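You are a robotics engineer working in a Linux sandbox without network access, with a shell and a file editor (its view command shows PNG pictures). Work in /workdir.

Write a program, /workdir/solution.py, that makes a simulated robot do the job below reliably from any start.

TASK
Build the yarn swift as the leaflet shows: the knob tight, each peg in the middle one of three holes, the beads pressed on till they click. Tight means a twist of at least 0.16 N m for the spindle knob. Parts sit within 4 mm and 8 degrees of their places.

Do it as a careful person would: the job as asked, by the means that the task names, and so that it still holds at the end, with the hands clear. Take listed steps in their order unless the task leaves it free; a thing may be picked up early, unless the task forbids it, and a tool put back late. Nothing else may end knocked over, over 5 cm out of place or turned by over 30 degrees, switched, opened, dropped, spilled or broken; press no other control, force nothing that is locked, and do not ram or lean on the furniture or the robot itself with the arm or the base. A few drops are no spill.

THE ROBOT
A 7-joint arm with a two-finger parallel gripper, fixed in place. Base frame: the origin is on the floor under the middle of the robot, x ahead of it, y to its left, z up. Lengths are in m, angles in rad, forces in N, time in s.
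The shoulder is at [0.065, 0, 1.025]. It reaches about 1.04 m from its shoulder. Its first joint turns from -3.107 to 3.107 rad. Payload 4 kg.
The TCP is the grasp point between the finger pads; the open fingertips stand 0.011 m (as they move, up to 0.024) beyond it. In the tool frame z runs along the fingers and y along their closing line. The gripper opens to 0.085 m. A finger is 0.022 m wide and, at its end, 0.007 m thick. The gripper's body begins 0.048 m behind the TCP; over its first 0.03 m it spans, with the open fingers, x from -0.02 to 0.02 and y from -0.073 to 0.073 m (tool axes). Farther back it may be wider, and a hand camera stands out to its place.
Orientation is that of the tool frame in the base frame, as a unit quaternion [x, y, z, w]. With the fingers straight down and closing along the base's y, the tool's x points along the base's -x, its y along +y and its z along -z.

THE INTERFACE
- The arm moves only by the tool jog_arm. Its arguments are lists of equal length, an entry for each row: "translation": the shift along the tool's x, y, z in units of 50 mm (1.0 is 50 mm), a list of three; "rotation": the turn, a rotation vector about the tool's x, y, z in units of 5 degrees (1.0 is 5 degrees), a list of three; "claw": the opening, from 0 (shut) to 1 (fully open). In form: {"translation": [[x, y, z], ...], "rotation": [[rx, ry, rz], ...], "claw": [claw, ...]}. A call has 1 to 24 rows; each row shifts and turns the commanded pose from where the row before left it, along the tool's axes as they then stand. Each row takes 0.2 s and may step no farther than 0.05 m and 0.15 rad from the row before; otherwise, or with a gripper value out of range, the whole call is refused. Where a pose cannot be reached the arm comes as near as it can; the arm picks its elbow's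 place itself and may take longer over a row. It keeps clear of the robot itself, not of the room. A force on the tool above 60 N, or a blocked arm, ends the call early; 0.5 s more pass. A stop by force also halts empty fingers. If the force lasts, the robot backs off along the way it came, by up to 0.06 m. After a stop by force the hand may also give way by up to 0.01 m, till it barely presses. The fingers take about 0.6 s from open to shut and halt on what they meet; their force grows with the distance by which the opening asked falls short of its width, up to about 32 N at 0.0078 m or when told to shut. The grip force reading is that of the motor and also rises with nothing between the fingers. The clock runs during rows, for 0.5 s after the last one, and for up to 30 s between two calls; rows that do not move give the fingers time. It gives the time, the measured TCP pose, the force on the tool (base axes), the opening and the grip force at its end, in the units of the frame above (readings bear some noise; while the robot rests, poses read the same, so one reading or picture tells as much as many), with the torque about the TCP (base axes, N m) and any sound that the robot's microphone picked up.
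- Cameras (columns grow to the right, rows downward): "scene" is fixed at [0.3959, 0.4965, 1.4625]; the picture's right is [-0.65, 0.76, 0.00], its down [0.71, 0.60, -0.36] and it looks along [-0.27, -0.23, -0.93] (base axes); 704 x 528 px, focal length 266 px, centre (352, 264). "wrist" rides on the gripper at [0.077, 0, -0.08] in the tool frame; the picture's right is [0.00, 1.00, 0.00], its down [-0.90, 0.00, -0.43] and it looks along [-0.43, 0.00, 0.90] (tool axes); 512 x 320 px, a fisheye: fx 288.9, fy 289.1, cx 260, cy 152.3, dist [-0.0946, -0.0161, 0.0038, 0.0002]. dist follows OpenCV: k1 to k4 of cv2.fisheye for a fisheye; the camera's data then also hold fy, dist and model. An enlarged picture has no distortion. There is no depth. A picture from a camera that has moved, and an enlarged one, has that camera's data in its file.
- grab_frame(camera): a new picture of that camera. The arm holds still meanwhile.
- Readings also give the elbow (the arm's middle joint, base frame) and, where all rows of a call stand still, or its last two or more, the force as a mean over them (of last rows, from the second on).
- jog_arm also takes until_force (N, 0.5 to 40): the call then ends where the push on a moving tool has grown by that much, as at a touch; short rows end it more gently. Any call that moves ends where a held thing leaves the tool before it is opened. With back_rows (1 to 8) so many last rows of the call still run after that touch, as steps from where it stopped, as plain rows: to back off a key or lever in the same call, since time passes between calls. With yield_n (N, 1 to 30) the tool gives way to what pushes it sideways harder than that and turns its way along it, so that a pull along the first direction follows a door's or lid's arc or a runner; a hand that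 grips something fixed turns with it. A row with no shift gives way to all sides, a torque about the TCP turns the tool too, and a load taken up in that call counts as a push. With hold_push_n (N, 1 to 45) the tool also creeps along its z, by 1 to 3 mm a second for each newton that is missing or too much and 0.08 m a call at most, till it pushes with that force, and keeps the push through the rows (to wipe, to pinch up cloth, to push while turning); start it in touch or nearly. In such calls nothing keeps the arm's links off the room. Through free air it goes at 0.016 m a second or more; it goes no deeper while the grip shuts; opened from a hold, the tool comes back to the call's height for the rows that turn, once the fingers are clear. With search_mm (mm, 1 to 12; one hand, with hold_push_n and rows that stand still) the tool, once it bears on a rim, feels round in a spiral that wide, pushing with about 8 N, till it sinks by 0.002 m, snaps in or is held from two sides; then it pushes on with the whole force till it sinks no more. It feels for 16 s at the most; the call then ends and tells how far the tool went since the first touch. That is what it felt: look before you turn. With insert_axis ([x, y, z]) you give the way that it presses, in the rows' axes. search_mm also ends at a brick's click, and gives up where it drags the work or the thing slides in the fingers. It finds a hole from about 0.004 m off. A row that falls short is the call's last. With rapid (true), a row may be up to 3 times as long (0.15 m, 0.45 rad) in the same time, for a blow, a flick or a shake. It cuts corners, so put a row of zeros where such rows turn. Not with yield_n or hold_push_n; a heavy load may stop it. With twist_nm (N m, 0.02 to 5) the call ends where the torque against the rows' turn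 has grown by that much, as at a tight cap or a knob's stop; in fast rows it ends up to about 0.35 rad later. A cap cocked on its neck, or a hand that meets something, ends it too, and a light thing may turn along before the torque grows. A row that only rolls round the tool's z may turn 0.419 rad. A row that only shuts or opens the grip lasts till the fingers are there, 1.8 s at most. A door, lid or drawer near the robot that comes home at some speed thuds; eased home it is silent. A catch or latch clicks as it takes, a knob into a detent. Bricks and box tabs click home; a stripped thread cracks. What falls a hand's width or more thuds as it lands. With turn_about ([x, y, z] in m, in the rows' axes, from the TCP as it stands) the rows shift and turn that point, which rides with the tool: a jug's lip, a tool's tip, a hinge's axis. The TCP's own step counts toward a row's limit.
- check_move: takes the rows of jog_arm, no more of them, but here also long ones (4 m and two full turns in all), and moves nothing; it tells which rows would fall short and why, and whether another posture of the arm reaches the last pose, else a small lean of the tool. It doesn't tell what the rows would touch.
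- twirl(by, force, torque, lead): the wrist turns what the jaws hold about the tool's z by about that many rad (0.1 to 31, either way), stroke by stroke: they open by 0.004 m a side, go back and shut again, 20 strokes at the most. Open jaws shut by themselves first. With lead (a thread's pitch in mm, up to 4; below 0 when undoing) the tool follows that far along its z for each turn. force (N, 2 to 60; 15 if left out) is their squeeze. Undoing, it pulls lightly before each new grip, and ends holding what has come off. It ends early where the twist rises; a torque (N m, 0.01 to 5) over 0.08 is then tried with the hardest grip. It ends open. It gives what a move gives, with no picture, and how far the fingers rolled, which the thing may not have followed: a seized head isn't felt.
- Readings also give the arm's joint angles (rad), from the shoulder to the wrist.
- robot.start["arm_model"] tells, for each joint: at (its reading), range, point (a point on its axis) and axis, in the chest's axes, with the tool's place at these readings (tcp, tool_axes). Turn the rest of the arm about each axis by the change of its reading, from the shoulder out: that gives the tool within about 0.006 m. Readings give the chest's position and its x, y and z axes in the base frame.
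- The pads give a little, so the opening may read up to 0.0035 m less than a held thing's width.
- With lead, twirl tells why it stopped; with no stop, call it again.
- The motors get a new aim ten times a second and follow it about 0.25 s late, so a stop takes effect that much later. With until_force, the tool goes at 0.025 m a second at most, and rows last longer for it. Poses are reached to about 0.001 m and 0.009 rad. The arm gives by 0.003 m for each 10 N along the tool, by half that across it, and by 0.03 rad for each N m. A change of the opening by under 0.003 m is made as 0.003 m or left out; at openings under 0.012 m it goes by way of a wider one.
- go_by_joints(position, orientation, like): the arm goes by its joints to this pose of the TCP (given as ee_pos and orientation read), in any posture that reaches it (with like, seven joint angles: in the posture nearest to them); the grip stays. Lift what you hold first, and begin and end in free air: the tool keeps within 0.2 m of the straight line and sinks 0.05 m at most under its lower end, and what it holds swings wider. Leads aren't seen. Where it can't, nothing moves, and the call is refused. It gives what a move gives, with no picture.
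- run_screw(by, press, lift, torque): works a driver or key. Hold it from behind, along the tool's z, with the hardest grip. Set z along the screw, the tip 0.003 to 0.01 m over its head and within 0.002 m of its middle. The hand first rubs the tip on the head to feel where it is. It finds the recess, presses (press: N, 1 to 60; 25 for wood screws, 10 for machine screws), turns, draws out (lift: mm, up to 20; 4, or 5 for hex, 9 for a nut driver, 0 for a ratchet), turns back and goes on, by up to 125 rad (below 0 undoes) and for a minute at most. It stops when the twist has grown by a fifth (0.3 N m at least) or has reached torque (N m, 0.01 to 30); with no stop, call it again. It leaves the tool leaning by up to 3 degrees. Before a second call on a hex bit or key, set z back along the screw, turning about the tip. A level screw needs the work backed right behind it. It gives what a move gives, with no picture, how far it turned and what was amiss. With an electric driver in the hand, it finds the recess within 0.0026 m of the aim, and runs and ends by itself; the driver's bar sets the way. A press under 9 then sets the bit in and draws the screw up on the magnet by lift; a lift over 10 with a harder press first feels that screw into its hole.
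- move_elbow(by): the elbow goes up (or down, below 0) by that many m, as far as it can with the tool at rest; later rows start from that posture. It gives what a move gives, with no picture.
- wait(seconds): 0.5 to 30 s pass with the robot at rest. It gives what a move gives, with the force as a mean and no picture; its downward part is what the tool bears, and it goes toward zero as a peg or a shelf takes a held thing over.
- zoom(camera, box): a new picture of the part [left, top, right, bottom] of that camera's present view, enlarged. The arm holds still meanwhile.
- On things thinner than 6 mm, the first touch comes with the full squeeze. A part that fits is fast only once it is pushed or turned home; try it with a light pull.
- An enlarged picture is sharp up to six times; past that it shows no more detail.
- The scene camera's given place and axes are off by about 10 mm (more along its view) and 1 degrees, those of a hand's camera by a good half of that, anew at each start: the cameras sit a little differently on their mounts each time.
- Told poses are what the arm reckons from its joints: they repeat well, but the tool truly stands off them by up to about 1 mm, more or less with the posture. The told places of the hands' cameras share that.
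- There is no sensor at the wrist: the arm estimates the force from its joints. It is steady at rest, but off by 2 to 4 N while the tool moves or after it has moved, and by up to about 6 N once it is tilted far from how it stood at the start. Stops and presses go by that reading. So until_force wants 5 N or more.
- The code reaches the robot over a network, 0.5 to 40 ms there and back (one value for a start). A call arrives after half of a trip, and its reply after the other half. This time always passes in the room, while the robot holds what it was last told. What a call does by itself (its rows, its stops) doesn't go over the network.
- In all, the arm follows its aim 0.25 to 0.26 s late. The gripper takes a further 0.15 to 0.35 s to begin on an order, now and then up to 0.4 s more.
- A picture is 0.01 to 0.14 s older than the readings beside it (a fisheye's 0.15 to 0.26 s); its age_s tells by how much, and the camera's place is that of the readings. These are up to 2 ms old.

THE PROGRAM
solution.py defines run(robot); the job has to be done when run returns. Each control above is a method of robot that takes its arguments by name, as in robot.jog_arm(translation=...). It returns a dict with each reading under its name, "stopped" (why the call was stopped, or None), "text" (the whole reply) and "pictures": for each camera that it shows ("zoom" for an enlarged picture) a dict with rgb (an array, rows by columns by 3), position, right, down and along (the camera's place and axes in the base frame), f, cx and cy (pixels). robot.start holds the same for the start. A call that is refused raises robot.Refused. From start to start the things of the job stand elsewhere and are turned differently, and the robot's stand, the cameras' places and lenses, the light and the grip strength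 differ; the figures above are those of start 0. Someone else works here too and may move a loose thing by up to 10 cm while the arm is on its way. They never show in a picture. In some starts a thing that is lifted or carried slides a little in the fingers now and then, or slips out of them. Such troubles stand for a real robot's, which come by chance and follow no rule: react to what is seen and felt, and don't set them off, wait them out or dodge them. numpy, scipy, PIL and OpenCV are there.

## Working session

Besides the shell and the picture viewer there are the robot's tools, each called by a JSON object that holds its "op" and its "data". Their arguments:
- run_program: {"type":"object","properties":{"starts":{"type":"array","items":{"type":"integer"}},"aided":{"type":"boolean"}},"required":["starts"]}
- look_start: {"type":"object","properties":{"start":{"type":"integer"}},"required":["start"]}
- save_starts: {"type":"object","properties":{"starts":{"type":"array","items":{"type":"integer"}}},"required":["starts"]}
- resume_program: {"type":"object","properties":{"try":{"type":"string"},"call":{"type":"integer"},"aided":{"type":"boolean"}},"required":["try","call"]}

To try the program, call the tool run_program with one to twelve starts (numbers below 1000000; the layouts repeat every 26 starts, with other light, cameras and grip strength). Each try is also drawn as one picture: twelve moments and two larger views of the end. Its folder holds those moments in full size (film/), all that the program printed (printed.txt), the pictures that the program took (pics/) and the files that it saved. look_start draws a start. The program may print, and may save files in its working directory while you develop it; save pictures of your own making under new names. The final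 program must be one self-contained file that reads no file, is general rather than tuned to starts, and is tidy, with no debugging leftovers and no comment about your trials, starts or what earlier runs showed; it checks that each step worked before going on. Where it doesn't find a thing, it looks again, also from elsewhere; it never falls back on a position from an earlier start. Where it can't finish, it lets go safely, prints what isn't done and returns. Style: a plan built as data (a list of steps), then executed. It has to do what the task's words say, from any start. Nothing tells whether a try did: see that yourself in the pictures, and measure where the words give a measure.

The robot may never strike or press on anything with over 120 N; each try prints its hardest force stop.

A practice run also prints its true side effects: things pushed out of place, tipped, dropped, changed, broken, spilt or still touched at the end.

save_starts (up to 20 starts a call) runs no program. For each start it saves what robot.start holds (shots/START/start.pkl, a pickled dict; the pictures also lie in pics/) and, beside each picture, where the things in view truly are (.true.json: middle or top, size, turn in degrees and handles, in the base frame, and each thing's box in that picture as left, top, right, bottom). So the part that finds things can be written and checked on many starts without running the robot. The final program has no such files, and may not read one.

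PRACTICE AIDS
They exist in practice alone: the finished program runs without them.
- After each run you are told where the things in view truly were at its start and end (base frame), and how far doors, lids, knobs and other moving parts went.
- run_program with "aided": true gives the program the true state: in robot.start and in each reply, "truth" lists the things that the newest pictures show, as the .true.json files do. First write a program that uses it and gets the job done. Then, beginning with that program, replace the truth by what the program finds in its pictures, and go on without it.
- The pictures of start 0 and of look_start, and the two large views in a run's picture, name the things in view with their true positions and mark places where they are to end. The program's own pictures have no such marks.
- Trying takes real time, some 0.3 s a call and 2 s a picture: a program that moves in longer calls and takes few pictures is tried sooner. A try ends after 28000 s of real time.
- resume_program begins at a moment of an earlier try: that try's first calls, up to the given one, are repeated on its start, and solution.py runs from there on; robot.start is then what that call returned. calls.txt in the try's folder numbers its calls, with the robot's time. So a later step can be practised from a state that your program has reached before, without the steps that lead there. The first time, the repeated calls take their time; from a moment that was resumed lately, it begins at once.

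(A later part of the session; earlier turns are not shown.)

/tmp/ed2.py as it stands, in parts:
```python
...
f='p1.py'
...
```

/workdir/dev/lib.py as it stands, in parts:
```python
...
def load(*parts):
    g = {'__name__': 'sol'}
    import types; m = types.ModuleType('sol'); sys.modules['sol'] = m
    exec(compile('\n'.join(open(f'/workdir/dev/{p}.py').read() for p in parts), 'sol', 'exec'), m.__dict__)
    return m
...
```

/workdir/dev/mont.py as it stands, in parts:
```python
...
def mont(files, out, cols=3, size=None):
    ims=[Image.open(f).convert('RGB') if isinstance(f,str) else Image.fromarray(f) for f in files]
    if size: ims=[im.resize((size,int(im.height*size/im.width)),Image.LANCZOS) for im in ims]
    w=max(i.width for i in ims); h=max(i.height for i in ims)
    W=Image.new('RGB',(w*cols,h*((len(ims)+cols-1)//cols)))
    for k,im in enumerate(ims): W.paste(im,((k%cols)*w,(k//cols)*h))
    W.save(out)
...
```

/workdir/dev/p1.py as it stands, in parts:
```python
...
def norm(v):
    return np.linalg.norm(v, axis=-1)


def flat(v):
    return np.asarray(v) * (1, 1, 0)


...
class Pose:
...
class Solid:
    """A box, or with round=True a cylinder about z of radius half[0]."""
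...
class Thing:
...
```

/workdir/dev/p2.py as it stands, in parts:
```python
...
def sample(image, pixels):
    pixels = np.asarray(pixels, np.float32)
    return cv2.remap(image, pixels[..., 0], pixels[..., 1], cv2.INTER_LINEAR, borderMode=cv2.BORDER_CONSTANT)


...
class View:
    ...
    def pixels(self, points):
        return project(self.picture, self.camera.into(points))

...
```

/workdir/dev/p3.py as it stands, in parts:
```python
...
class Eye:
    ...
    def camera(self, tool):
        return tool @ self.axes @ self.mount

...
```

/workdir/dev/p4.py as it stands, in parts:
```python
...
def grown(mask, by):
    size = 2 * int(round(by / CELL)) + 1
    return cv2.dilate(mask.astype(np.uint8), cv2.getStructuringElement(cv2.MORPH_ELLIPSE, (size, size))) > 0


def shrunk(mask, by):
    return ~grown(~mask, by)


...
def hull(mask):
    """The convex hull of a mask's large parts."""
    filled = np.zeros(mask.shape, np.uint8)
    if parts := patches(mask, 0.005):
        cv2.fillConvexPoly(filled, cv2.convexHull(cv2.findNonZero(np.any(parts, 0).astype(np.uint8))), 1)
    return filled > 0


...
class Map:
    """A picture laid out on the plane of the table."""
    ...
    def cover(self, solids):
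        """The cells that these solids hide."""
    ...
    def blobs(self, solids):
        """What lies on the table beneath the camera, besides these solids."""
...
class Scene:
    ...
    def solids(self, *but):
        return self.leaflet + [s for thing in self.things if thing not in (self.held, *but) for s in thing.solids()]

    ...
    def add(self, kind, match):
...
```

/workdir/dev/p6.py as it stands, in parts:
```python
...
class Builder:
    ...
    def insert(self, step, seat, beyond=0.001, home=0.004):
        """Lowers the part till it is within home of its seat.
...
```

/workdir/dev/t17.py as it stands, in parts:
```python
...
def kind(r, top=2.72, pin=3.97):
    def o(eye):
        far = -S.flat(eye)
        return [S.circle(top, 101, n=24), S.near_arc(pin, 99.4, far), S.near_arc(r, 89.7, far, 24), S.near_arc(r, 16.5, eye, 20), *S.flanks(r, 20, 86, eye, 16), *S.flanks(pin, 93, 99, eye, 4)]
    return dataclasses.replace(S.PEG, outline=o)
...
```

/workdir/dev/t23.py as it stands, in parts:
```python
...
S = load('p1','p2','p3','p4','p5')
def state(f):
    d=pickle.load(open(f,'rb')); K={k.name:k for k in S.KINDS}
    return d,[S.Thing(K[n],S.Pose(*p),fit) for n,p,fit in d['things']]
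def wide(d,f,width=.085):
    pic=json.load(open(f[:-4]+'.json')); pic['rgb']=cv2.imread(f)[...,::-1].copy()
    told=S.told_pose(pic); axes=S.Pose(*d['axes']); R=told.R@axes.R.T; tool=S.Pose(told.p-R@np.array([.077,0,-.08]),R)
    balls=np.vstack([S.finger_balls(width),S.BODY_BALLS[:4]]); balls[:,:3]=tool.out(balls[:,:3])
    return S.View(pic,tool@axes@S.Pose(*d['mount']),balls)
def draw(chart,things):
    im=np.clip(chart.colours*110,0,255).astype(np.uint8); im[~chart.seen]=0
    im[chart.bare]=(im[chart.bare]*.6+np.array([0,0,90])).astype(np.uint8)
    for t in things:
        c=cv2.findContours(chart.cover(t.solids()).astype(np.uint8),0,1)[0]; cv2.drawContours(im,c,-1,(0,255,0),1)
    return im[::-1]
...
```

{"op": "run_program", "data": {"starts": [26,27,28,29,30,31,32,33,34,35,36,37]}}

```text
start 26: the program ran to its end; ended at 305 s after 310 calls; force stops 0; side effects: none; picture: runs/049_start26/film.png
truly, at the start (base frame, m): swift base middle [0.361, 0.499, 0.794], turned 44.0 degrees; ball bearing middle [0.427, 0.255, 0.745], turned 151.0 degrees; thrust washer middle [0.475, 0.172, 0.744], turned 26.0 degrees; brass collar middle [0.431, 0.381, 0.746], turned -102.0 degrees; pale arm middle [0.242, 0.42, 0.751], turned -42.0 degrees; dark arm middle [0.168, 0.381, 0.751], turned -42.0 degrees; yarn peg middle [0.571, 0.198, 0.795], turned 159.0 degrees; yarn rest disc middle [0.28, 0.619, 0.745], turned 57.0 degrees; yarn peg middle [0.589, 0.245, 0.795], turned 159.0 degrees; yarn rest disc middle [0.183, 0.705, 0.745], turned -26.0 degrees; yarn peg middle [0.618, 0.18, 0.795], turned 159.0 degrees; yarn rest disc middle [0.233, 0.546, 0.745], turned 42.0 degrees; yarn peg middle [0.636, 0.227, 0.795], turned 159.0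 degrees; yarn rest disc middle [0.074, 0.616, 0.745], turned -55.0 degrees; spindle knob middle [0.485, 0.331, 0.749], turned -41.0 degrees; peg bead middle [0.154, 0.608, 0.75], turned 49.0 degrees
truly, at the end (base frame, m): swift base middle [0.361, 0.499, 0.794], turned 44.0 degrees; ball bearing middle [0.427, 0.255, 0.745], turned 151.0 degrees; thrust washer middle [0.475, 0.172, 0.744], turned 26.0 degrees; brass collar middle [0.431, 0.381, 0.746], turned -102.0 degrees; pale arm middle [0.242, 0.42, 0.751], turned -42.0 degrees; dark arm middle [0.168, 0.381, 0.751], turned -42.0 degrees; yarn peg middle [0.571, 0.198, 0.795], turned 159.0 degrees; yarn rest disc middle [0.28, 0.619, 0.745], turned 57.0 degrees; yarn peg middle [0.589, 0.245, 0.795], turned 159.0 degrees; yarn rest disc middle [0.183, 0.705, 0.745], turned -26.0 degrees; yarn peg middle [0.618, 0.18, 0.795], turned 159.0 degrees; yarn rest disc middle [0.233, 0.546, 0.745], turned 42.0 degrees; yarn peg middle [0.636, 0.227, 0.795], turned 159.0 degrees; yarn rest disc middle [0.074, 0.616, 0.745], turned -55.0 degrees; spindle knob middle [0.485, 0.331, 0.749], turned -41.0 degrees; peg bead middle [0.154, 0.608, 0.75], turned 49.0 degrees
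find the parts: not found: ball bearing, spindle knob, yarn rest disc

start 27: the program ran to its end; ended at 1437 s after 973 calls; force stops 0; side effects: none; picture: runs/049_start27/film.png
truly, at the start (base frame, m): swift base middle [0.504, 0.515, 0.794], turned -47.0 degrees; ball bearing middle [0.67, 0.431, 0.745], turned -62.0 degrees; thrust washer middle [0.796, 0.108, 0.744], turned -116.0 degrees; brass collar middle [0.71, 0.258, 0.746], turned -153.0 degrees; pale arm middle [0.411, 0.383, 0.751], turned -50.0 degrees; dark arm middle [0.308, 0.359, 0.751], turned -41.0 degrees; yarn peg middle [0.547, 0.106, 0.795], turned 157.0 degrees; yarn rest disc middle [0.055, 0.641, 0.745], turned -79.0 degrees; yarn peg middle [0.566, 0.152, 0.795], turned 157.0 degrees; yarn rest disc middle [0.372, 0.676, 0.745], turned -34.0 degrees; yarn peg middle [0.593, 0.087, 0.795], turned 157.0 degrees; yarn rest disc middle [0.265, 0.845, 0.745], turned -80.0 degrees; yarn peg middle [0.612, 0.133, 0.795], turned 157.0 degrees; yarn rest disc middle [0.43, 0.627, 0.745], turned -44.0 degrees; spindle knob middle [0.619, 0.352, 0.749], turned 80.0 degrees; peg bead middle [0.356, 0.564, 0.75], turned -90.0 degrees
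truly, at the end (base frame, m): swift base middle [0.503, 0.493, 0.794], turned -45.0 degrees; thrust washer middle [0.503, 0.493, 0.797], turned -53.0 degrees; brass collar middle [0.503, 0.493, 0.83], turned -119.0 degrees; pale arm middle [0.503, 0.493, 0.813], turned -176.0 degrees; dark arm middle [0.504, 0.493, 0.813], turned -86.0 degrees; yarn peg middle [0.643, 0.503, 0.857], turned 143.0 degrees; yarn rest disc middle [0.643, 0.504, 0.829], turned -160.0 degrees; yarn peg middle [0.493, 0.632, 0.857], turned -131.0 degrees; yarn rest disc middle [0.364, 0.482, 0.829], turned 0.0 degrees; yarn peg middle [0.364, 0.482, 0.857], turned -108.0 degrees; yarn rest disc middle [0.514, 0.354, 0.829], turned -151.0 degrees; yarn peg middle [0.514, 0.354, 0.857], turned 146.0 degrees; yarn rest disc middle [0.492, 0.632, 0.829], turned 19.0 degrees; spindle knob middle [0.503, 0.493, 0.846], turned 105.0 degrees; peg bead middle [0.514, 0.354, 0.909], turned -70.0 degrees; peg bead middle [0.643, 0.503, 0.909], turned -58.0 degrees
make room round the base: the yarn rest disc isn't where it was
The yarn swift is built.

start 28: the program ran to its end; ended at 1494 s after 1023 calls; force stops 0; side effects: none; picture: runs/049_start28/film.png
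truly, at the start (base frame, m): swift base middle [0.56, 0.428, 0.794], turned -52.0 degrees; ball bearing middle [0.79, 0.265, 0.745], turned -112.0 degrees; thrust washer middle [0.549, 0.128, 0.744], turned 176.0 degrees; brass collar middle [0.742, 0.03, 0.746], turned 85.0 degrees; pale arm middle [0.409, 0.397, 0.751], turned -47.0 degrees; dark arm middle [0.329, 0.379, 0.751], turned -50.0 degrees; yarn peg middle [0.663, 0.15, 0.795], turned 133.0 degrees; yarn rest disc middle [0.293, 0.777, 0.745], turned -23.0 degrees; yarn peg middle [0.699, 0.184, 0.795], turned 133.0 degrees; yarn rest disc middle [0.168, 0.729, 0.745], turned 98.0 degrees; yarn peg middle [0.697, 0.113, 0.795], turned 133.0 degrees; yarn rest disc middle [0.249, 0.586, 0.745], turned -120.0 degrees; yarn peg middle [0.734, 0.148, 0.795], turned 133.0 degrees; yarn rest disc middle [0.42, 0.635, 0.745], turned -18.0 degrees; spindle knob middle [0.611, 0.216, 0.749], turned 113.0 degrees; peg bead middle [0.462, 0.544, 0.75], turned 32.0 degrees
truly, at the end (base frame, m): swift base middle [0.56, 0.428, 0.794], turned -52.0 degrees; brass collar middle [0.561, 0.429, 0.83], turned 124.0 degrees; pale arm middle [0.561, 0.429, 0.813], turned -177.0 degrees; dark arm middle [0.561, 0.429, 0.813], turned -86.0 degrees; yarn peg middle [0.7, 0.438, 0.857], turned 119.0 degrees; yarn rest disc middle [0.571, 0.29, 0.829], turned -95.0 degrees; yarn peg middle [0.551, 0.568, 0.857], turned -122.0 degrees; yarn rest disc middle [0.551, 0.568, 0.829], turned 116.0 degrees; yarn peg middle [0.571, 0.29, 0.857], turned 67.0 degrees; yarn rest disc middle [0.701, 0.438, 0.829], turned -177.0 degrees; yarn peg middle [0.421, 0.421, 0.857], turned -148.0 degrees; yarn rest disc middle [0.422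, 0.421, 0.829], turned -73.0 degrees; spindle knob middle [0.56, 0.428, 0.846], turned 131.0 degrees; peg bead middle [0.551, 0.568, 0.909], turned 74.0 degrees; peg bead middle [0.421, 0.421, 0.909], turned -20.0 degrees; peg bead middle [0.7, 0.438, 0.909], turned -103.0 degrees
ball bearing on the spindle: the part slipped out of the fingers
ball bearing on the spindle: the ball bearing doesn't go on
peg 2 in its middle hole: the part slipped out of the fingers
peg 4 in its middle hole: the fingers couldn't get at the yarn peg
The yarn swift is built.

start 29: the program ran to its end; ended at 482 s after 373 calls; force stops 0; side effects: none; picture: runs/049_start29/film.png
truly, at the start (base frame, m): swift base middle [0.565, 0.261, 0.794], turned -53.0 degrees; ball bearing middle [0.811, 0.08, 0.745], turned -50.0 degrees; thrust washer middle [0.759, 0.139, 0.744], turned 20.0 degrees; brass collar middle [0.805, -0.022, 0.746], turned 142.0 degrees; pale arm middle [0.484, 0.159, 0.751], turned -46.0 degrees; dark arm middle [0.453, 0.101, 0.751], turned -45.0 degrees; yarn peg middle [0.665, -0.049, 0.795], turned 100.0 degrees; yarn rest disc middle [0.358, 0.423, 0.745], turned 128.0 degrees; yarn peg middle [0.714, -0.04, 0.795], turned 100.0 degrees; yarn rest disc middle [0.444, 0.33, 0.745], turned 177.0 degrees; yarn peg middle [0.674, -0.098, 0.795], turned 100.0 degrees; yarn rest disc middle [0.178, 0.4, 0.745], turned 134.0 degrees; yarn peg middle [0.723, -0.09, 0.795], turned 100.0 degrees; yarn rest disc middle [0.275, 0.372, 0.745], turned 111.0 degrees; spindle knob middle [0.627, 0.109, 0.749], turned 80.0 degrees; peg bead middle [0.503, 0.37, 0.75], turned -96.0 degrees
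truly, at the end (base frame, m): swift base middle [0.564, 0.261, 0.794], turned -53.0 degrees; brass collar middle [0.774, -0.072, 0.746], turned 144.0 degrees; pale arm middle [0.565, 0.262, 0.813], turned -2.0 degrees; dark arm middle [0.565, 0.262, 0.813], turned 89.0 degrees; yarn peg middle [0.665, -0.049, 0.795], turned 100.0 degrees; yarn rest disc middle [0.358, 0.423, 0.745], turned 128.0 degrees; yarn peg middle [0.714, -0.04, 0.795], turned 100.0 degrees; yarn rest disc middle [0.444, 0.33, 0.745], turned 177.0 degrees; yarn peg middle [0.674, -0.098, 0.795], turned 100.0 degrees; yarn rest disc middle [0.178, 0.4, 0.745], turned 134.0 degrees; yarn peg middle [0.723, -0.09, 0.795], turned 100.0 degrees; yarn rest disc middle [0.275, 0.372, 0.745], turned 111.0 degrees; spindle knob middle [0.627, 0.109, 0.749], turned 80.0 degrees; peg bead middle [0.503, 0.37, 0.75], turned -96.0 degrees; peg bead middle [0.481, 0.519, 0.75], turned 40.0 degrees; peg bead middle [0.438, 0.549, 0.75], turned -9.0 degrees
brass collar on the arms: the fingers missed the brass collar
brass collar on the arms: the brass collar has been moved
brass collar on the arms: the fingers couldn't get at the brass collar
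brass collar on the arms: the fingers couldn't get at the brass collar
brass collar on the arms: the fingers couldn't get at the brass collar
brass collar on the arms: the fingers couldn't get at the brass collar
brass collar on the arms: the fingers couldn't get at the brass collar
brass collar on the arms: the fingers couldn't get at the brass collar

start 30: the program ran to its end; ended at 1427 s after 958 calls; force stops 0; side effects: none; picture: runs/049_start30/film.png
truly, at the start (base frame, m): swift base middle [0.517, 0.55, 0.794], turned 38.0 degrees; ball bearing middle [0.675, 0.048, 0.745], turned 83.0 degrees; thrust washer middle [0.645, 0.423, 0.744], turned -6.0 degrees; brass collar middle [0.578, 0.363, 0.746], turned 10.0 degrees; pale arm middle [0.424, 0.414, 0.751], turned -46.0 degrees; dark arm middle [0.361, 0.365, 0.751], turned -51.0 degrees; yarn peg middle [0.573, 0.146, 0.795], turned 152.0 degrees; yarn rest disc middle [0.197, 0.557, 0.745], turned -109.0 degrees; yarn peg middle [0.596, 0.19, 0.795], turned 152.0 degrees; yarn rest disc middle [0.069, 0.8, 0.745], turned -29.0 degrees; yarn peg middle [0.616, 0.122, 0.795], turned 152.0 degrees; yarn rest disc middle [0.322, 0.639, 0.745], turned -107.0 degrees; yarn peg middle [0.64, 0.166, 0.795], turned 152.0 degrees; yarn rest disc middle [0.415, 0.688, 0.745], turned 166.0 degrees; spindle knob middle [0.717, 0.32, 0.749], turned 150.0 degrees; peg bead middle [0.377, 0.605, 0.75], turned -36.0 degrees
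truly, at the end (base frame, m): swift base middle [0.495, 0.538, 0.794], turned 34.0 degrees; thrust washer middle [0.495, 0.539, 0.797], turned 15.0 degrees; brass collar middle [0.495, 0.539, 0.83], turned -74.0 degrees; pale arm middle [0.495, 0.538, 0.813], turned -173.0 degrees; dark arm middle [0.495, 0.539, 0.813], turned -83.0 degrees; yarn peg middle [0.634, 0.555, 0.857], turned 157.0 degrees; yarn rest disc middle [0.633, 0.555, 0.829], turned -161.0 degrees; yarn peg middle [0.478, 0.677, 0.857], turned -128.0 degrees; yarn rest disc middle [0.356, 0.521, 0.829], turned -22.0 degrees; yarn peg middle [0.356, 0.521, 0.857], turned -127.0 degrees; yarn rest disc middle [0.478, 0.677, 0.829], turned -67.0 degrees; yarn peg middle [0.512, 0.4, 0.857], turned 144.0 degrees; yarn rest disc middle [0.512, 0.4, 0.829], turned 143.0 degrees; spindle knob middle [0.495, 0.538, 0.846], turned -179.0 degrees; peg bead middle [0.512, 0.4, 0.909], turned 1.0 degrees; peg bead middle [0.634, 0.555, 0.909], turned -38.0 degrees
ball bearing on the spindle: the ball bearing doesn't go on
The yarn swift is built.

start 31: the program ran to its end; ended at 1531 s after 1027 calls; force stops 0; side effects: none; picture: runs/049_start31/film.png
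truly, at the start (base frame, m): swift base middle [0.51, 0.534, 0.794], turned -38.0 degrees; ball bearing middle [0.674, -0.004, 0.745], turned -46.0 degrees; thrust washer middle [0.646, 0.362, 0.744], turned -140.0 degrees; brass collar middle [0.4, 0.376, 0.746], turned -79.0 degrees; pale arm middle [0.38, 0.291, 0.751], turned -46.0 degrees; dark arm middle [0.267, 0.281, 0.751], turned -47.0 degrees; yarn peg middle [0.626, 0.109, 0.795], turned 165.0 degrees; yarn rest disc middle [0.057, 0.69, 0.745], turned 163.0 degrees; yarn peg middle [0.639, 0.157, 0.795], turned 165.0 degrees; yarn rest disc middle [0.032, 0.577, 0.745], turned 176.0 degrees; yarn peg middle [0.675, 0.096, 0.795], turned 165.0 degrees; yarn rest disc middle [0.195, 0.742, 0.745], turned -173.0 degrees; yarn peg middle [0.688, 0.144, 0.795], turned 165.0 degrees; yarn rest disc middle [0.353, 0.506, 0.745], turned -141.0 degrees; spindle knob middle [0.591, 0.399, 0.749], turned 32.0 degrees; peg bead middle [0.471, 0.41, 0.75], turned 5.0 degrees
truly, at the end (base frame, m): swift base middle [0.474, 0.518, 0.794], turned -46.0 degrees; brass collar middle [0.475, 0.519, 0.83], turned -91.0 degrees; pale arm middle [0.475, 0.518, 0.813], turned -6.0 degrees; dark arm middle [0.475, 0.519, 0.813], turned -96.0 degrees; yarn peg middle [0.614, 0.504, 0.857], turned -125.0 degrees; yarn rest disc middle [0.336, 0.533, 0.829], turned 158.0 degrees; yarn peg middle [0.489, 0.658, 0.857], turned -109.0 degrees; yarn rest disc middle [0.614, 0.504, 0.829], turned 171.0 degrees; yarn peg middle [0.336, 0.533, 0.857], turned -127.0 degrees; yarn rest disc middle [0.46, 0.379, 0.829], turned -169.0 degrees; yarn peg middle [0.46, 0.379, 0.857], turned -124.0 degrees; yarn rest disc middle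 [0.489, 0.658, 0.829], turned -57.0 degrees; spindle knob middle [0.474, 0.518, 0.846], turned 37.0 degrees; peg bead middle [0.46, 0.379, 0.909], turned 29.0 degrees; peg bead middle [0.489, 0.658, 0.909], turned 66.0 degrees; peg bead middle [0.336, 0.533, 0.909], turned 79.0 degrees
disc 2 over its peg: the fingers missed the yarn rest disc
disc 2 over its peg: the yarn rest disc has been moved
The yarn swift is built.

start 32: the program ran to its end; ended at 1528 s after 1013 calls; force stops 0; side effects: none; picture: runs/049_start32/film.png
truly, at the start (base frame, m): swift base middle [0.522, 0.51, 0.794], turned -135.0 degrees; ball bearing middle [0.734, 0.31, 0.745], turned 92.0 degrees; thrust washer middle [0.781, 0.155, 0.744], turned -133.0 degrees; brass collar middle [0.448, 0.383, 0.746], turned -68.0 degrees; pale arm middle [0.337, 0.395, 0.751], turned -47.0 degrees; dark arm middle [0.22, 0.389, 0.751], turned 136.0 degrees; yarn peg middle [0.55, 0.125, 0.795], turned 126.0 degrees; yarn rest disc middle [0.137, 0.57, 0.745], turned -86.0 degrees; yarn peg middle [0.591, 0.155, 0.795], turned 126.0 degrees; yarn rest disc middle [0.059, 0.755, 0.745], turned -108.0 degrees; yarn peg middle [0.58, 0.085, 0.795], turned 126.0 degrees; yarn rest disc middle [0.335, 0.608, 0.745], turned -57.0 degrees; yarn peg middle [0.62, 0.114, 0.795], turned 126.0 degrees; yarn rest disc middle [0.101, 0.674, 0.745], turned 174.0 degrees; spindle knob middle [0.528, 0.349, 0.749], turned 57.0 degrees; peg bead middle [0.368, 0.463, 0.75], turned -174.0 degrees
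truly, at the end (base frame, m): swift base middle [0.522, 0.51, 0.794], turned -135.0 degrees; thrust washer middle [0.523, 0.51, 0.797], turned -96.0 degrees; brass collar middle [0.523, 0.511, 0.83], turned -45.0 degrees; pale arm middle [0.523, 0.511, 0.813], turned -7.0 degrees; dark arm middle [0.523, 0.511, 0.813], turned 83.0 degrees; yarn peg middle [0.506, 0.372, 0.857], turned 84.0 degrees; yarn rest disc middle [0.662, 0.494, 0.829], turned -80.0 degrees; yarn peg middle [0.54, 0.65, 0.857], turned -151.0 degrees; yarn rest disc middle [0.385, 0.528, 0.829], turned -115.0 degrees; yarn peg middle [0.662, 0.493, 0.857], turned 164.0 degrees; yarn rest disc middle [0.506, 0.372, 0.829], turned 40.0 degrees; yarn peg middle [0.384, 0.528, 0.857], turned -149.0 degrees; yarn rest disc middle [0.539, 0.649, 0.829], turned 176.0 degrees; spindle knob middle [0.522, 0.51, 0.846], turned 72.0 degrees; peg bead middle [0.506, 0.372, 0.909], turned -136.0 degrees; peg bead middle [0.54, 0.65, 0.909], turned 4.0 degrees
ball bearing on the spindle: the ball bearing doesn't go on
pale arm, notch up: the part slipped out of the fingers
peg 1 in its middle hole: the part slipped out of the fingers
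The yarn swift is built.

start 33: the program ran to its end; ended at 1376 s after 909 calls; force stops 0; side effects: none; picture: runs/049_start33/film.png
truly, at the start (base frame, m): swift base middle [0.426, 0.441, 0.794], turned 138.0 degrees; ball bearing middle [0.58, 0.309, 0.745], turned 54.0 degrees; thrust washer middle [0.753, 0.094, 0.744], turned 95.0 degrees; brass collar middle [0.495, 0.346, 0.746], turned -138.0 degrees; pale arm middle [0.249, 0.435, 0.751], turned -49.0 degrees; dark arm middle [0.26, 0.308, 0.751], turned -46.0 degrees; yarn peg middle [0.463, 0.098, 0.795], turned 148.0 degrees; yarn rest disc middle [0.212, 0.66, 0.745], turned 92.0 degrees; yarn peg middle [0.49, 0.141, 0.795], turned 148.0 degrees; yarn rest disc middle [0.315, 0.612, 0.745], turned 127.0 degrees; yarn peg middle [0.506, 0.072, 0.795], turned 148.0 degrees; yarn rest disc middle [0.015, 0.579, 0.745], turned -168.0 degrees; yarn peg middle [0.532, 0.114, 0.795], turned 148.0 degrees; yarn rest disc middle [0.064, 0.636, 0.745], turned 136.0 degrees; spindle knob middle [0.655, 0.255, 0.749], turned 33.0 degrees; peg bead middle [0.349, 0.534, 0.75], turned 115.0 degrees
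truly, at the end (base frame, m): swift base middle [0.426, 0.441, 0.794], turned 138.0 degrees; brass collar middle [0.426, 0.442, 0.83], turned 151.0 degrees; pale arm middle [0.426, 0.441, 0.813], turned 171.0 degrees; dark arm middle [0.426, 0.442, 0.813], turned -99.0 degrees; yarn peg middle [0.564, 0.419, 0.857], turned -130.0 degrees; yarn rest disc middle [0.404, 0.304, 0.829], turned 96.0 degrees; yarn peg middle [0.288, 0.464, 0.857], turned -144.0 degrees; yarn rest disc middle [0.288, 0.465, 0.829], turned 148.0 degrees; yarn peg middle [0.448, 0.58, 0.857], turned -130.0 degrees; yarn rest disc middle [0.563, 0.419, 0.829], turned -176.0 degrees; yarn peg middle [0.404, 0.304, 0.857], turned -128.0 degrees; yarn rest disc middle [0.448, 0.58, 0.829], turned 142.0 degrees; spindle knob middle [0.426, 0.441, 0.846], turned 70.0 degrees; peg bead middle [0.404, 0.304, 0.909], turned -121.0 degrees; peg bead middle [0.448, 0.58, 0.909], turned 68.0 degrees; peg bead middle [0.564, 0.419, 0.909], turned 68.0 degrees
The yarn swift is built.

start 34: the program ran to its end; ended at 1568 s after 1066 calls; force stops 0; side effects: none; picture: runs/049_start34/film.png
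truly, at the start (base frame, m): swift base middle [0.386, 0.553, 0.794], turned -124.0 degrees; ball bearing middle [0.408, 0.291, 0.745], turned -7.0 degrees; thrust washer middle [0.639, -0.057, 0.744], turned 167.0 degrees; brass collar middle [0.447, 0.117, 0.746], turned -123.0 degrees; pale arm middle [0.609, 0.283, 0.751], turned -34.0 degrees; dark arm middle [0.209, 0.263, 0.751], turned -48.0 degrees; yarn peg middle [0.485, 0.049, 0.795], turned 129.0 degrees; yarn rest disc middle [0.199, 0.478, 0.745], turned -121.0 degrees; yarn peg middle [0.524, 0.08, 0.795], turned 129.0 degrees; yarn rest disc middle [0.109, 0.524, 0.745], turned -99.0 degrees; yarn peg middle [0.517, 0.01, 0.795], turned 129.0 degrees; yarn rest disc middle [0.141, 0.61, 0.745], turned 38.0 degrees; yarn peg middle [0.556, 0.041, 0.795], turned 129.0 degrees; yarn rest disc middle [0.028, 0.592, 0.745], turned 135.0 degrees; spindle knob middle [0.337, 0.257, 0.749], turned 76.0 degrees; peg bead middle [0.288, 0.405, 0.75], turned 69.0 degrees
truly, at the end (base frame, m): swift base middle [0.377, 0.543, 0.794], turned -124.0 degrees; brass collar middle [0.377, 0.544, 0.83], turned -47.0 degrees; pale arm middle [0.377, 0.543, 0.813], turned 0.0 degrees; dark arm middle [0.377, 0.544, 0.813], turned -90.0 degrees; yarn peg middle [0.517, 0.543, 0.857], turned -140.0 degrees; yarn rest disc middle [0.517, 0.543, 0.829], turned -91.0 degrees; yarn peg middle [0.238, 0.544, 0.857], turned -140.0 degrees; yarn rest disc middle [0.378, 0.683, 0.829], turned -85.0 degrees; yarn peg middle [0.378, 0.683, 0.857], turned -140.0 degrees; yarn rest disc middle [0.376, 0.404, 0.829], turned 97.0 degrees; yarn peg middle [0.377, 0.404, 0.857], turned -139.0 degrees; yarn rest disc middle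 [0.237, 0.544, 0.829], turned 148.0 degrees; spindle knob middle [0.377, 0.543, 0.846], turned 115.0 degrees; peg bead middle [0.517, 0.543, 0.909], turned 99.0 degrees; peg bead middle [0.377, 0.404, 0.909], turned 8.0 degrees; peg bead middle [0.378, 0.683, 0.909], turned -28.0 degrees
calibrate the hand camera: too few views of the disc
ball bearing on the spindle: the ball bearing doesn't go on
The yarn swift is built.

start 35: the program ran to its end; ended at 1385 s after 934 calls; force stops 0; side effects: none; picture: runs/049_start35/film.png
truly, at the start (base frame, m): swift base middle [0.355, 0.51, 0.794], turned 24.0 degrees; ball bearing middle [0.643, 0.162, 0.745], turned -27.0 degrees; thrust washer middle [0.567, 0.031, 0.744], turned -84.0 degrees; brass collar middle [0.619, 0.443, 0.746], turned -14.0 degrees; pale arm middle [0.269, 0.385, 0.751], turned -44.0 degrees; dark arm middle [0.23, 0.309, 0.751], turned -45.0 degrees; yarn peg middle [0.435, 0.198, 0.795], turned 138.0 degrees; yarn rest disc middle [0.14, 0.788, 0.745], turned 150.0 degrees; yarn peg middle [0.468, 0.235, 0.795], turned 138.0 degrees; yarn rest disc middle [0.209, 0.693, 0.745], turned -36.0 degrees; yarn peg middle [0.472, 0.165, 0.795], turned 138.0 degrees; yarn rest disc middle [-0.041, 0.761, 0.745], turned -156.0 degrees; yarn peg middle [0.505, 0.202, 0.795], turned 138.0 degrees; yarn rest disc middle [0.088, 0.551, 0.745], turned -38.0 degrees; spindle knob middle [0.603, 0.231, 0.749], turned -143.0 degrees; peg bead middle [0.398, 0.327, 0.75], turned 76.0 degrees
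truly, at the end (base frame, m): swift base middle [0.354, 0.51, 0.794], turned 24.0 degrees; brass collar middle [0.355, 0.511, 0.83], turned 16.0 degrees; pale arm middle [0.355, 0.51, 0.813], turned -163.0 degrees; dark arm middle [0.355, 0.511, 0.813], turned -73.0 degrees; yarn peg middle [0.489, 0.55, 0.857], turned 139.0 degrees; yarn rest disc middle [0.221, 0.472, 0.829], turned 167.0 degrees; yarn peg middle [0.221, 0.471, 0.857], turned -131.0 degrees; yarn rest disc middle [0.314, 0.644, 0.829], turned -7.0 degrees; yarn peg middle [0.314, 0.644, 0.857], turned -130.0 degrees; yarn rest disc middle [0.395, 0.377, 0.829], turned 116.0 degrees; yarn peg middle [0.395, 0.377, 0.857], turned 140.0 degrees; yarn rest disc middle [0.489, 0.55, 0.829], turned -95.0 degrees; spindle knob middle [0.354, 0.51, 0.846], turned -100.0 degrees; peg bead middle [0.221, 0.471, 0.909], turned 137.0 degrees; peg bead middle [0.395, 0.377, 0.909], turned 140.0 degrees; peg bead middle [0.489, 0.55, 0.909], turned 134.0 degrees
ball bearing on the spindle: the ball bearing doesn't go on
The yarn swift is built.

start 36: the program ran to its end; ended at 1461 s after 962 calls; force stops 0; side effects: none; picture: runs/049_start36/film.png
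truly, at the start (base frame, m): swift base middle [0.344, 0.568, 0.794], turned -40.0 degrees; ball bearing middle [0.463, 0.102, 0.745], turned 147.0 degrees; thrust washer middle [0.488, 0.319, 0.744], turned 173.0 degrees; brass collar middle [0.531, 0.443, 0.746], turned -122.0 degrees; pale arm middle [0.251, 0.424, 0.751], turned -39.0 degrees; dark arm middle [0.139, 0.406, 0.751], turned -47.0 degrees; yarn peg middle [0.492, 0.177, 0.795], turned 149.0 degrees; yarn rest disc middle [0.105, 0.678, 0.745], turned -54.0 degrees; yarn peg middle [0.518, 0.22, 0.795], turned 149.0 degrees; yarn rest disc middle [0.005, 0.645, 0.745], turned -40.0 degrees; yarn peg middle [0.535, 0.151, 0.795], turned 149.0 degrees; yarn rest disc middle [0.212, 0.614, 0.745], turned 41.0 degrees; yarn peg middle [0.561, 0.194, 0.795], turned 149.0 degrees; yarn rest disc middle [-0.104, 0.657, 0.745], turned 150.0 degrees; spindle knob middle [0.414, 0.366, 0.749], turned 26.0 degrees; peg bead middle [0.397, 0.441, 0.75], turned 141.0 degrees
truly, at the end (base frame, m): swift base middle [0.321, 0.557, 0.794], turned -40.0 degrees; thrust washer middle [0.321, 0.557, 0.797], turned -170.0 degrees; brass collar middle [0.321, 0.557, 0.83], turned -101.0 degrees; pale arm middle [0.321, 0.557, 0.813], turned -169.0 degrees; dark arm middle [0.321, 0.557, 0.813], turned -79.0 degrees; yarn peg middle [0.458, 0.583, 0.857], turned -126.0 degrees; yarn rest disc middle [0.183, 0.532, 0.829], turned -27.0 degrees; yarn peg middle [0.184, 0.532, 0.857], turned -124.0 degrees; yarn rest disc middle [0.295, 0.695, 0.829], turned -31.0 degrees; yarn peg middle [0.295, 0.695, 0.857], turned -123.0 degrees; yarn rest disc middle [0.459, 0.583, 0.829], turned 66.0 degrees; yarn peg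 middle [0.347, 0.42, 0.857], turned -125.0 degrees; yarn rest disc middle [0.347, 0.42, 0.829], turned 56.0 degrees; spindle knob middle [0.321, 0.557, 0.846], turned 53.0 degrees; peg bead middle [0.347, 0.42, 0.909], turned 1.0 degrees; peg bead middle [0.295, 0.695, 0.909], turned 172.0 degrees
knob, screwed tight: the fingers missed the spindle knob
knob, screwed tight: the spindle knob has been moved
The yarn swift is built.

start 37: the program ran to its end; ended at 1427 s after 952 calls; force stops 0; side effects: none; picture: runs/049_start37/film.png
truly, at the start (base frame, m): swift base middle [0.428, 0.535, 0.794], turned -132.0 degrees; ball bearing middle [0.534, 0.465, 0.745], turned -77.0 degrees; thrust washer middle [0.652, 0.206, 0.744], turned 12.0 degrees; brass collar middle [0.598, 0.292, 0.746], turned -80.0 degrees; pale arm middle [0.273, 0.406, 0.751], turned -46.0 degrees; dark arm middle [0.242, 0.322, 0.751], turned -49.0 degrees; yarn peg middle [0.507, 0.103, 0.795], turned 129.0 degrees; yarn rest disc middle [0.131, 0.633, 0.745], turned -168.0 degrees; yarn peg middle [0.546, 0.134, 0.795], turned 129.0 degrees; yarn rest disc middle [-0.015, 0.612, 0.745], turned 138.0 degrees; yarn peg middle [0.538, 0.064, 0.795], turned 129.0 degrees; yarn rest disc middle [-0.002, 0.753, 0.745], turned -150.0 degrees; yarn peg middle [0.577, 0.095, 0.795], turned 129.0 degrees; yarn rest disc middle [0.174, 0.812, 0.745], turned 92.0 degrees; spindle knob middle [0.456, 0.317, 0.749], turned -30.0 degrees; peg bead middle [0.312, 0.619, 0.75], turned -46.0 degrees
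truly, at the end (base frame, m): swift base middle [0.428, 0.535, 0.794], turned -132.0 degrees; brass collar middle [0.429, 0.536, 0.83], turned -42.0 degrees; pale arm middle [0.428, 0.536, 0.813], turned -173.0 degrees; dark arm middle [0.429, 0.536, 0.813], turned -83.0 degrees; yarn peg middle [0.567, 0.554, 0.857], turned 136.0 degrees; yarn rest disc middle [0.567, 0.554, 0.829], turned 94.0 degrees; yarn peg middle [0.29, 0.518, 0.857], turned -147.0 degrees; yarn rest disc middle [0.41, 0.674, 0.829], turned 144.0 degrees; yarn peg middle [0.411, 0.674, 0.857], turned -127.0 degrees; yarn rest disc middle [0.447, 0.398, 0.829], turned 112.0 degrees; yarn peg middle [0.447, 0.397, 0.857], turned 141.0 degrees; yarn rest disc middle [0.29, 0.519, 0.829], turned 100.0 degrees; spindle knob middle [0.428, 0.535, 0.846], turned 0.0 degrees; peg bead middle [0.447, 0.397, 0.909], turned -145.0 degrees; peg bead middle [0.411, 0.674, 0.909], turned -169.0 degrees; peg bead middle [0.29, 0.518, 0.909], turned 44.0 degrees
ball bearing on the spindle: the ball bearing doesn't go on
pale arm, notch up: the part slipped out of the fingers
disc 1 over its peg: the yarn rest disc isn't where it was
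The yarn swift is built.
```

```bash
cd /workdir; grep -v '^   t' runs/049_start26/log.txt | awk '/== find the parts/{f=1} f' | grep -v "q0\.[0-3]" | cut -c1-120 | awk '!s[$1 $2 $3]++' | head -40; cat > dev/t27.py <<'E'
import sys; sys.path.insert(0,'/workdir/dev')
from t23 import *
run=sys.argv[1]; fs=sorted(glob.glob(f'/workdir/runs/{run}/state_*.pkl')); d,T=state(fs[-1])
pics=sorted(glob.glob(f'/workdir/runs/{run}/pics/*_wrist.png'), key=lambda f:int(f.split('/')[-1].split('_')[0]))
out=[]
for k in map(int,sys.argv[2:]):
    v=wide(d,pics[k]); c=S.Map(v); out+=[v.rgb,draw(c,[]).copy()]
    print(pics[k].split('/')[-1],[(b.pose.p[:2].round(3).tolist(), round(b.length,3), round(b.breadth,3), b.colour.round(2).tolist()) for b in c.blobs([])])
mont(out,'/workdir/tmp/m.jpg',4,420)
E
python3 dev/t27.py 049_start26 10 11 | cut -c1-900
```

```text
== find the parts  t=128
   v35 pale arm q0.49 n330 at [299.   366.41   3.32] d [-17.81   7.8    3.32] rot [ 0.    0.   -0.02]
   v37 dark arm q0.73 n202 at [198.23 354.96  -0.44] d [ 10.18 -12.5   -0.44] rot [ 0.    0.   -0.01]
   v38 yarn rest disc q1.00 n80 at [231.93 545.26   1.85] d [3.83 1.83 1.85] rot [0. 0. 0.]
   v39 peg bead q0.90 n60 at [-73.96 603.02  -5.34] d [ 0.04 -0.98 -5.34] rot [0. 0. 0.]
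   v40 peg bead q0.93 n60 at [156.32 610.41  -5.03] d [ 0.82 -0.09 -5.03] rot [0. 0. 0.]
   v41 yarn rest disc q1.00 n80 at [279.48 618.38   2.02] d [-2.02 -3.12  2.02] rot [0. 0. 0.]
   v42 peg bead q0.93 n54 at [115.87 683.35  -4.65] d [ 0.37  5.85 -4.65] rot [0. 0. 0.]
   v43 thrust washer q1.00 n80 at [473.44 173.74   2.88] d [-3.56  0.74  2.88] rot [0. 0. 0.]
   v43 brass collar q0.40 n80 at [483.93 163.54 -16.43] d [  6.93  -9.46 -16.43] rot [0. 0. 0.]
   v46 brass collar q1.00 n80 at [430.91 381.5    0.95] d [-2.59 -2.    0.95] rot [0. 0. 0.]
   v48 base q0.85 n233 at [361.87 499.64   0.03] d [-2.63 -3.86  0.03] rot [0. 0. 0.]
   v49 yarn rest disc q1.00 n80 at [ 74.96 615.1    1.21] d [ 0.11 -3.21  1.21] rot [0. 0. 0.]
   v50 dark arm q0.43 n249 at [ 600.53 -127.06    4.29] d [-5.82 15.29  4.29] rot [ 0.    0.   -0.02]
   v53 ball bearing q1.00 n160 at [427.51 254.76   0.93] d [-6.18  3.3   0.93] rot [0. 0. 0.]
   v58 yarn rest disc q1.00 n80 at [280.76 619.03   1.35] d [-4.61 -1.13  1.35] rot [0. 0. 0.]
   v59 yarn rest disc q0.99 n80 at [184.02 705.08   0.99] d [ 0.02 -2.92  0.99] rot [0. 0. 0.]
   v60 peg bead q1.00 n60 at [203.72 779.37  -5.03] d [-0.28 -1.63 -5.03] rot [0. 0. 0.]
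   v61 yarn rest disc q1.00 n80 at [ 73.64 616.     2.08] d [ 4.64 -5.    2.08] rot [0. 0. 0.]
   v63 peg rack q1.00 n80 at [603.84 212.17   1.14] d [-1.4  -3.05  1.14] rot [ 0.    0.   -0.05]
   v64 yarn peg q0.97 n104 at [636.39 227.03   2.64] d [ 0.24  0.46 -2.06] rot [0. 0. 0.]
   v65 yarn rest disc q1.00 n80 at [281.39 618.37   1.01] d [8.53 1.93 1.01] rot [0. 0. 0.]
   v66 yarn rest disc q1.00 n80 at [233.37 545.4    1.9 ] d [-2.1  -8.85  1.9 ] rot [0. 0. 0.]
   v67 yarn rest disc q1.00 n80 at [232.37 545.9    1.63] d [-3.53 -9.38  1.63] rot [0. 0. 0.]
   v68 yarn rest disc q1.00 n80 at [231.89 545.84   1.66] d [4.52 0.98 1.66] rot [0. 0. 0.]
   v69 yarn rest disc q0.99 n80 at [279.15 618.81   2.42] d [-2.35 -1.69  2.42] rot [0. 0. 0.]
   v72 ball bearing q1.00 n160 at [427.32 254.7   -0.1 ] d [-2.06 -1.85 -0.1 ] rot [0. 0. 0.]
   v72 spindle knob q0.45 n154 at [426.99 255.72  -4.46] d [-2.39 -0.83 -4.46] rot [ 0.    0.   -0.15]
   v73 dark arm q0.42 n241 at [ 609.78 -135.44    6.32] d [1.93 7.41 6.32] rot [ 0.    0.   -0.04]
   v78 yarn rest disc q1.00 n65 at [280.4  618.12   1.41] d [3.49 1.97 1.41] rot [0. 0. 0.]
   v80 yarn rest disc q1.00 n80 at [ 73.9  615.21   1.85] d [-0.06 -6.99  1.85] rot [0. 0. 0.]
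   v81 yarn rest disc q1.00 n80 at [182.55 704.68   2.2 ] d [-1.45 -3.32  2.2 ] rot [0. 0. 0.]
find the parts: not found: ball bearing, spindle knob, yarn rest disc
Not done: find the parts; make room round the base; ball bearing on the spindle; thrust washer on the bearing; pale arm,
165_wrist.png [([0.477, 0.171], 0.052, 0.052, [1.5499999523162842, 1.5499999523162842, 1.5499999523162842]), ([0.255, 0.206], 0.128, 0.05, [0.9300000071525574, 0.9200000166893005, 0.8899999856948853]), ([0.173, 0.246], 0.02, 0.018, [0.25, 0.25, 0.25999999046325684]), ([0.21, 0.253], 0.03, 0.021, [0.5600000023841858, 0.5899999737739563, 0.6299999952316284]), ([0.162, 0.386], 0.404, 0.034, [0.8199999928474426, 0.7099999785423279, 0.6800000071525574]), ([0.15, 0.272], 0.03, 0.019, [0.1899999976158142, 0.18000000715255737, 0.1899999976158142]), ([0.243, 0.421], 0.422, 0.037, [1.3600000143051147, 1.2000000476837158, 1.0099999904632568]), ([0.116, 0.335], 0.111, 0.046, [0.5899999737739563, 0.5699999928474426, 0.5600000023841858]), ([0.433, 0.382], 0.044, 0.038, [1.149999976158142, 1.0, 0.4300000071525574]), ([-0.043, 0.505], 0.316, 0.035, [0.8799999952316284, 0.8100000023841858, 0.779999971389
183_wrist.png [([0.523, -0.061], 0.206, 0.033, [1.0499999523162842, 1.0399999618530273, 1.0199999809265137]), ([0.345, 0.096], 0.092, 0.07, [0.9100000262260437, 0.8999999761581421, 0.8700000047683716]), ([0.234, 0.202], 0.169, 0.06, [0.4000000059604645, 0.4000000059604645, 0.41999998688697815]), ([0.632, 0.204], 0.162, 0.106, [1.4500000476837158, 1.440000057220459, 1.4500000476837158]), ([0.476, 0.173], 0.052, 0.05, [1.4700000286102295, 1.4700000286102295, 1.4700000286102295]), ([0.434, 0.25], 0.03, 0.021, [0.7599999904632568, 0.7599999904632568, 0.8100000023841858]), ([0.289, 0.272], 0.074, 0.034, [0.9599999785423279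, 0.8700000047683716, 0.8700000047683716]), ([0.236, 0.428], 0.424, 0.037, [1.399999976158142, 1.2400000095367432, 1.0199999809265137]), ([0.432, 0.383], 0.04, 0.038, [1.2000000476837158, 1.0199999809265137, 0.47999998927116394]), ([0.362, 0.503], 0.144, 0.142, [1.4700000286
```

View /workdir/tmp/m.jpg

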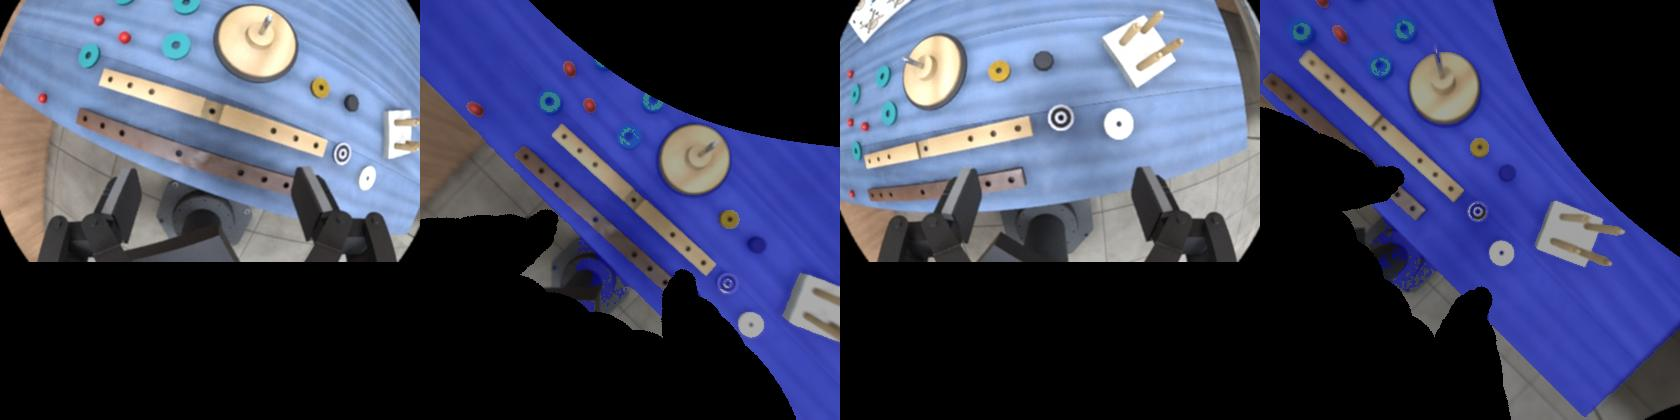

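```bash
cd /workdir; cat > dev/t28.py <<'E'
import sys,os; sys.path.insert(0,'/workdir/dev')
from t23 import *
K={k.name:k for k in S.KINDS}
def things(n):
    for r in (f'049_start{n%26+26}',f'047_start{n%26}',f'045_start{n%26}'):
        f=f'/workdir/runs/{r}/things_find_parts.pkl'
        if os.path.exists(f): return [S.Thing(K[a],S.Pose(p,R)) for a,p,R in pickle.load(open(f,'rb'))]
def starts():
    seen=set()
    for run in sorted(glob.glob('/workdir/runs/0[4-9]*_start*'),reverse=True):
        n=int(run.split('start')[1]); fs=sorted(glob.glob(run+'/state_*.pkl'))
        if n in seen or len(fs)<2 or not things(n) or len(glob.glob(run+'/pics/*_wrist.png'))<17: continue
        seen.add(n); yield n,run,state(fs[-1])[0]
def pics(run): return sorted(glob.glob(f'{run}/pics/*_wrist.png'), key=lambda f:int(f.split('/')[-1].split('_')[0]))
if __name__=='__main__':
  D={}
  for n,run,d in sorted(starts()):
    T=things(n); acc={}
    for f in pics(run)[9:17]:
        v=wide(d,f); c=S.Map(v); rgb=cv2.blur(S.sample(v.rgb,v.pixels(c.points)).astype(np.float32),(2,2))+4
        near=S.norm(S.flat(c.points-v.camera.p))<.34
        tab=S.shrunk(S.hull(c.bare),.03)&c.seen&~S.grown(c.cover([s for t in T for s in t.solids()]+[S.Solid(S.Pose(*p),h) for p,h in d['leaflet']]),.012)&near
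        acc.setdefault('table',[]).append(rgb[tab][::7])
        for t in T:
            if t.kind in (S.KNOB,S.BEARING,S.DISC,S.WASHER,S.DARK_ARM):
                m=S.shrunk(c.cover(t.solids()),.004)&c.seen&near; acc.setdefault(t.kind.name,[]).append(rgb[m])
    D[n]={k:np.vstack(a) for k,a in acc.items()}
    s='%2d'%n
    for k in ('table','spindle knob','ball bearing','thrust washer','yarn rest disc'):
        a=D[n][k]
        if not len(a): continue
        L=np.log(a); bg,gr=L[:,2]-L[:,1],L[:,1]-L[:,0]
        s+=' |%s G%3d bg %.2f %.2f %.2f gr %.2f'%(k[-4:],np.median(a[:,1]),*np.percentile(bg,[1,50,99] if k=='table' else [10,50,90]),np.median(gr)) if k in('table','spindle knob') else ' |%s %.2f %.2f'%(k[-4:],np.median(bg),np.median(gr))
    print(s)
  pickle.dump(D,open('/workdir/tmp/colours.pkl','wb'))
E
python3 dev/t28.py
```

```text
 0 |able G168 bg 0.10 0.12 0.15 gr 0.14 |knob G 91 bg -0.05 -0.04 0.01 gr -0.01 |ring -0.04 -0.01 |sher -0.00 0.00 |disc -0.05 0.78
 1 |able G144 bg 0.15 0.18 0.22 gr 0.17 |knob G 57 bg -0.01 0.03 0.18 gr 0.03 |ring -0.04 -0.03 |sher 0.00 0.00 |disc 0.00 0.91
 2 |able G124 bg 0.09 0.12 0.15 gr 0.11 |knob G 65 bg -0.06 -0.04 0.04 gr -0.03 |ring -0.05 -0.03 |sher -0.04 -0.00 |disc -0.06 0.84
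 3 |able G129 bg 0.16 0.19 0.23 gr 0.17 |knob G 80 bg 0.02 0.03 0.13 gr 0.02 |ring 0.02 0.01 |sher 0.00 0.00 |disc 0.02 0.78
 4 |able G133 bg 0.10 0.14 0.17 gr 0.13 |knob G 64 bg -0.04 -0.02 0.05 gr -0.01 |ring -0.02 -0.00 |sher -0.04 0.02 |disc -0.03 0.84
 5 |able G135 bg 0.13 0.16 0.19 gr 0.07 |knob G 66 bg -0.03 -0.00 0.09 gr -0.09 |ring -0.01 -0.09 |sher -0.04 -0.06 |disc -0.02 0.73
 6 |able G157 bg 0.12 0.16 0.18 gr 0.12 |knob G 89 bg -0.01 -0.01 0.09 gr -0.03 |ring -0.05 -0.07 |sher 0.00 -0.00 |disc -0.00 0.74
 7 |able G130 bg 0.10 0.13 0.16 gr 0.10 |knob G 67 bg -0.07 -0.04 0.09 gr -0.05 |ring -0.07 -0.06 |sher -0.06 -0.01 |disc -0.05 0.77
 8 |able G134 bg 0.10 0.13 0.16 gr 0.11 |knob G 76 bg -0.06 -0.05 -0.02 gr -0.07 |ring -0.06 -0.06 |sher -0.01 -0.00 |disc -0.04 0.68
 9 |able G139 bg 0.09 0.13 0.16 gr 0.12 |knob G 77 bg -0.05 -0.04 0.01 gr -0.03 |ring -0.07 -0.04 |sher -0.01 -0.00 |disc -0.05 0.90
10 |able G150 bg 0.07 0.10 0.13 gr 0.11 |knob G 88 bg -0.08 -0.07 -0.02 gr -0.04 |ring -0.05 -0.03 |sher -0.02 -0.00 |disc -0.07 0.79
11 |able G148 bg 0.09 0.12 0.16 gr 0.15 |knob G 82 bg -0.05 -0.03 0.03 gr 0.01 |ring -0.08 -0.03 |sher -0.03 -0.02 |disc -0.05 0.87
12 |able G160 bg 0.08 0.11 0.14 gr 0.12 |knob G 89 bg -0.07 -0.05 -0.01 gr -0.03 |ring -0.07 -0.04 |sher -0.03 0.00 |disc -0.05 0.82
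26 |able G157 bg -0.04 0.25 0.27 gr 0.18 |knob G 90 bg 0.08 0.09 0.18 gr 0.03 |ring 0.08 0.02 |sher 0.00 0.00 |disc 0.08 0.82
27 |able G141 bg 0.12 0.17 0.22 gr 0.17 |knob G 82 bg -0.03 0.04 0.12 gr 0.07 |ring -0.01 0.02 |sher -0.00 -0.00 |disc 0.01 0.83
28 |able G144 bg 0.10 0.13 0.15 gr 0.14 |knob G 87 bg -0.06 -0.05 0.04 gr -0.02 |ring -0.07 -0.03 |sher -0.00 0.00 |disc -0.04 0.83
29 |able G142 bg 0.05 0.08 0.12 gr 0.13 |knob G 84 bg -0.10 -0.08 0.06 gr -0.00 |ring -0.05 0.00 |sher -0.01 0.02 |disc -0.08 0.63
30 |able G137 bg 0.10 0.13 0.18 gr 0.13 |knob G 75 bg -0.03 -0.02 0.08 gr -0.03 |ring -0.03 -0.02 |sher -0.02 0.00 |disc -0.03 0.77
31 |able G148 bg 0.15 0.18 0.21 gr 0.15 |knob G 68 bg -0.00 0.02 0.11 gr 0.00 |ring 0.00 0.00 |sher -0.04 -0.00 |disc 0.01 0.82
32 |able G134 bg 0.11 0.14 0.18 gr 0.13 |knob G 69 bg -0.05 -0.02 0.11 gr -0.01 |ring -0.07 -0.06 |sher -0.02 -0.01 |disc -0.03 0.84
33 |able G146 bg 0.14 0.17 0.20 gr 0.15 |knob G 76 bg -0.00 0.01 0.09 gr 0.00 |ring -0.04 -0.04 |sher 0.00 0.00 |disc -0.00 0.89
34 |able G142 bg 0.12 0.15 0.18 gr 0.10 |knob G 94 bg -0.03 -0.01 0.05 gr -0.07 |ring -0.01 -0.03 |sher -0.00 -0.02 |disc -0.02 0.71
35 |able G152 bg 0.13 0.16 0.21 gr 0.13 |knob G 86 bg -0.04 -0.01 0.05 gr -0.03 |ring -0.00 -0.01 |sher 0.00 0.00 |disc -0.00 0.78
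36 |able G157 bg 0.08 0.10 0.13 gr 0.12 |knob G 96 bg -0.07 -0.07 -0.03 gr -0.03 |ring -0.04 -0.02 |sher -0.01 -0.01 |disc -0.07 0.82
37 |able G146 bg 0.11 0.14 0.16 gr 0.15 |knob G 79 bg -0.04 -0.03 0.05 gr 0.01 |ring -0.07 -0.02 |sher 0.01 0.04 |disc -0.04 0.84
```

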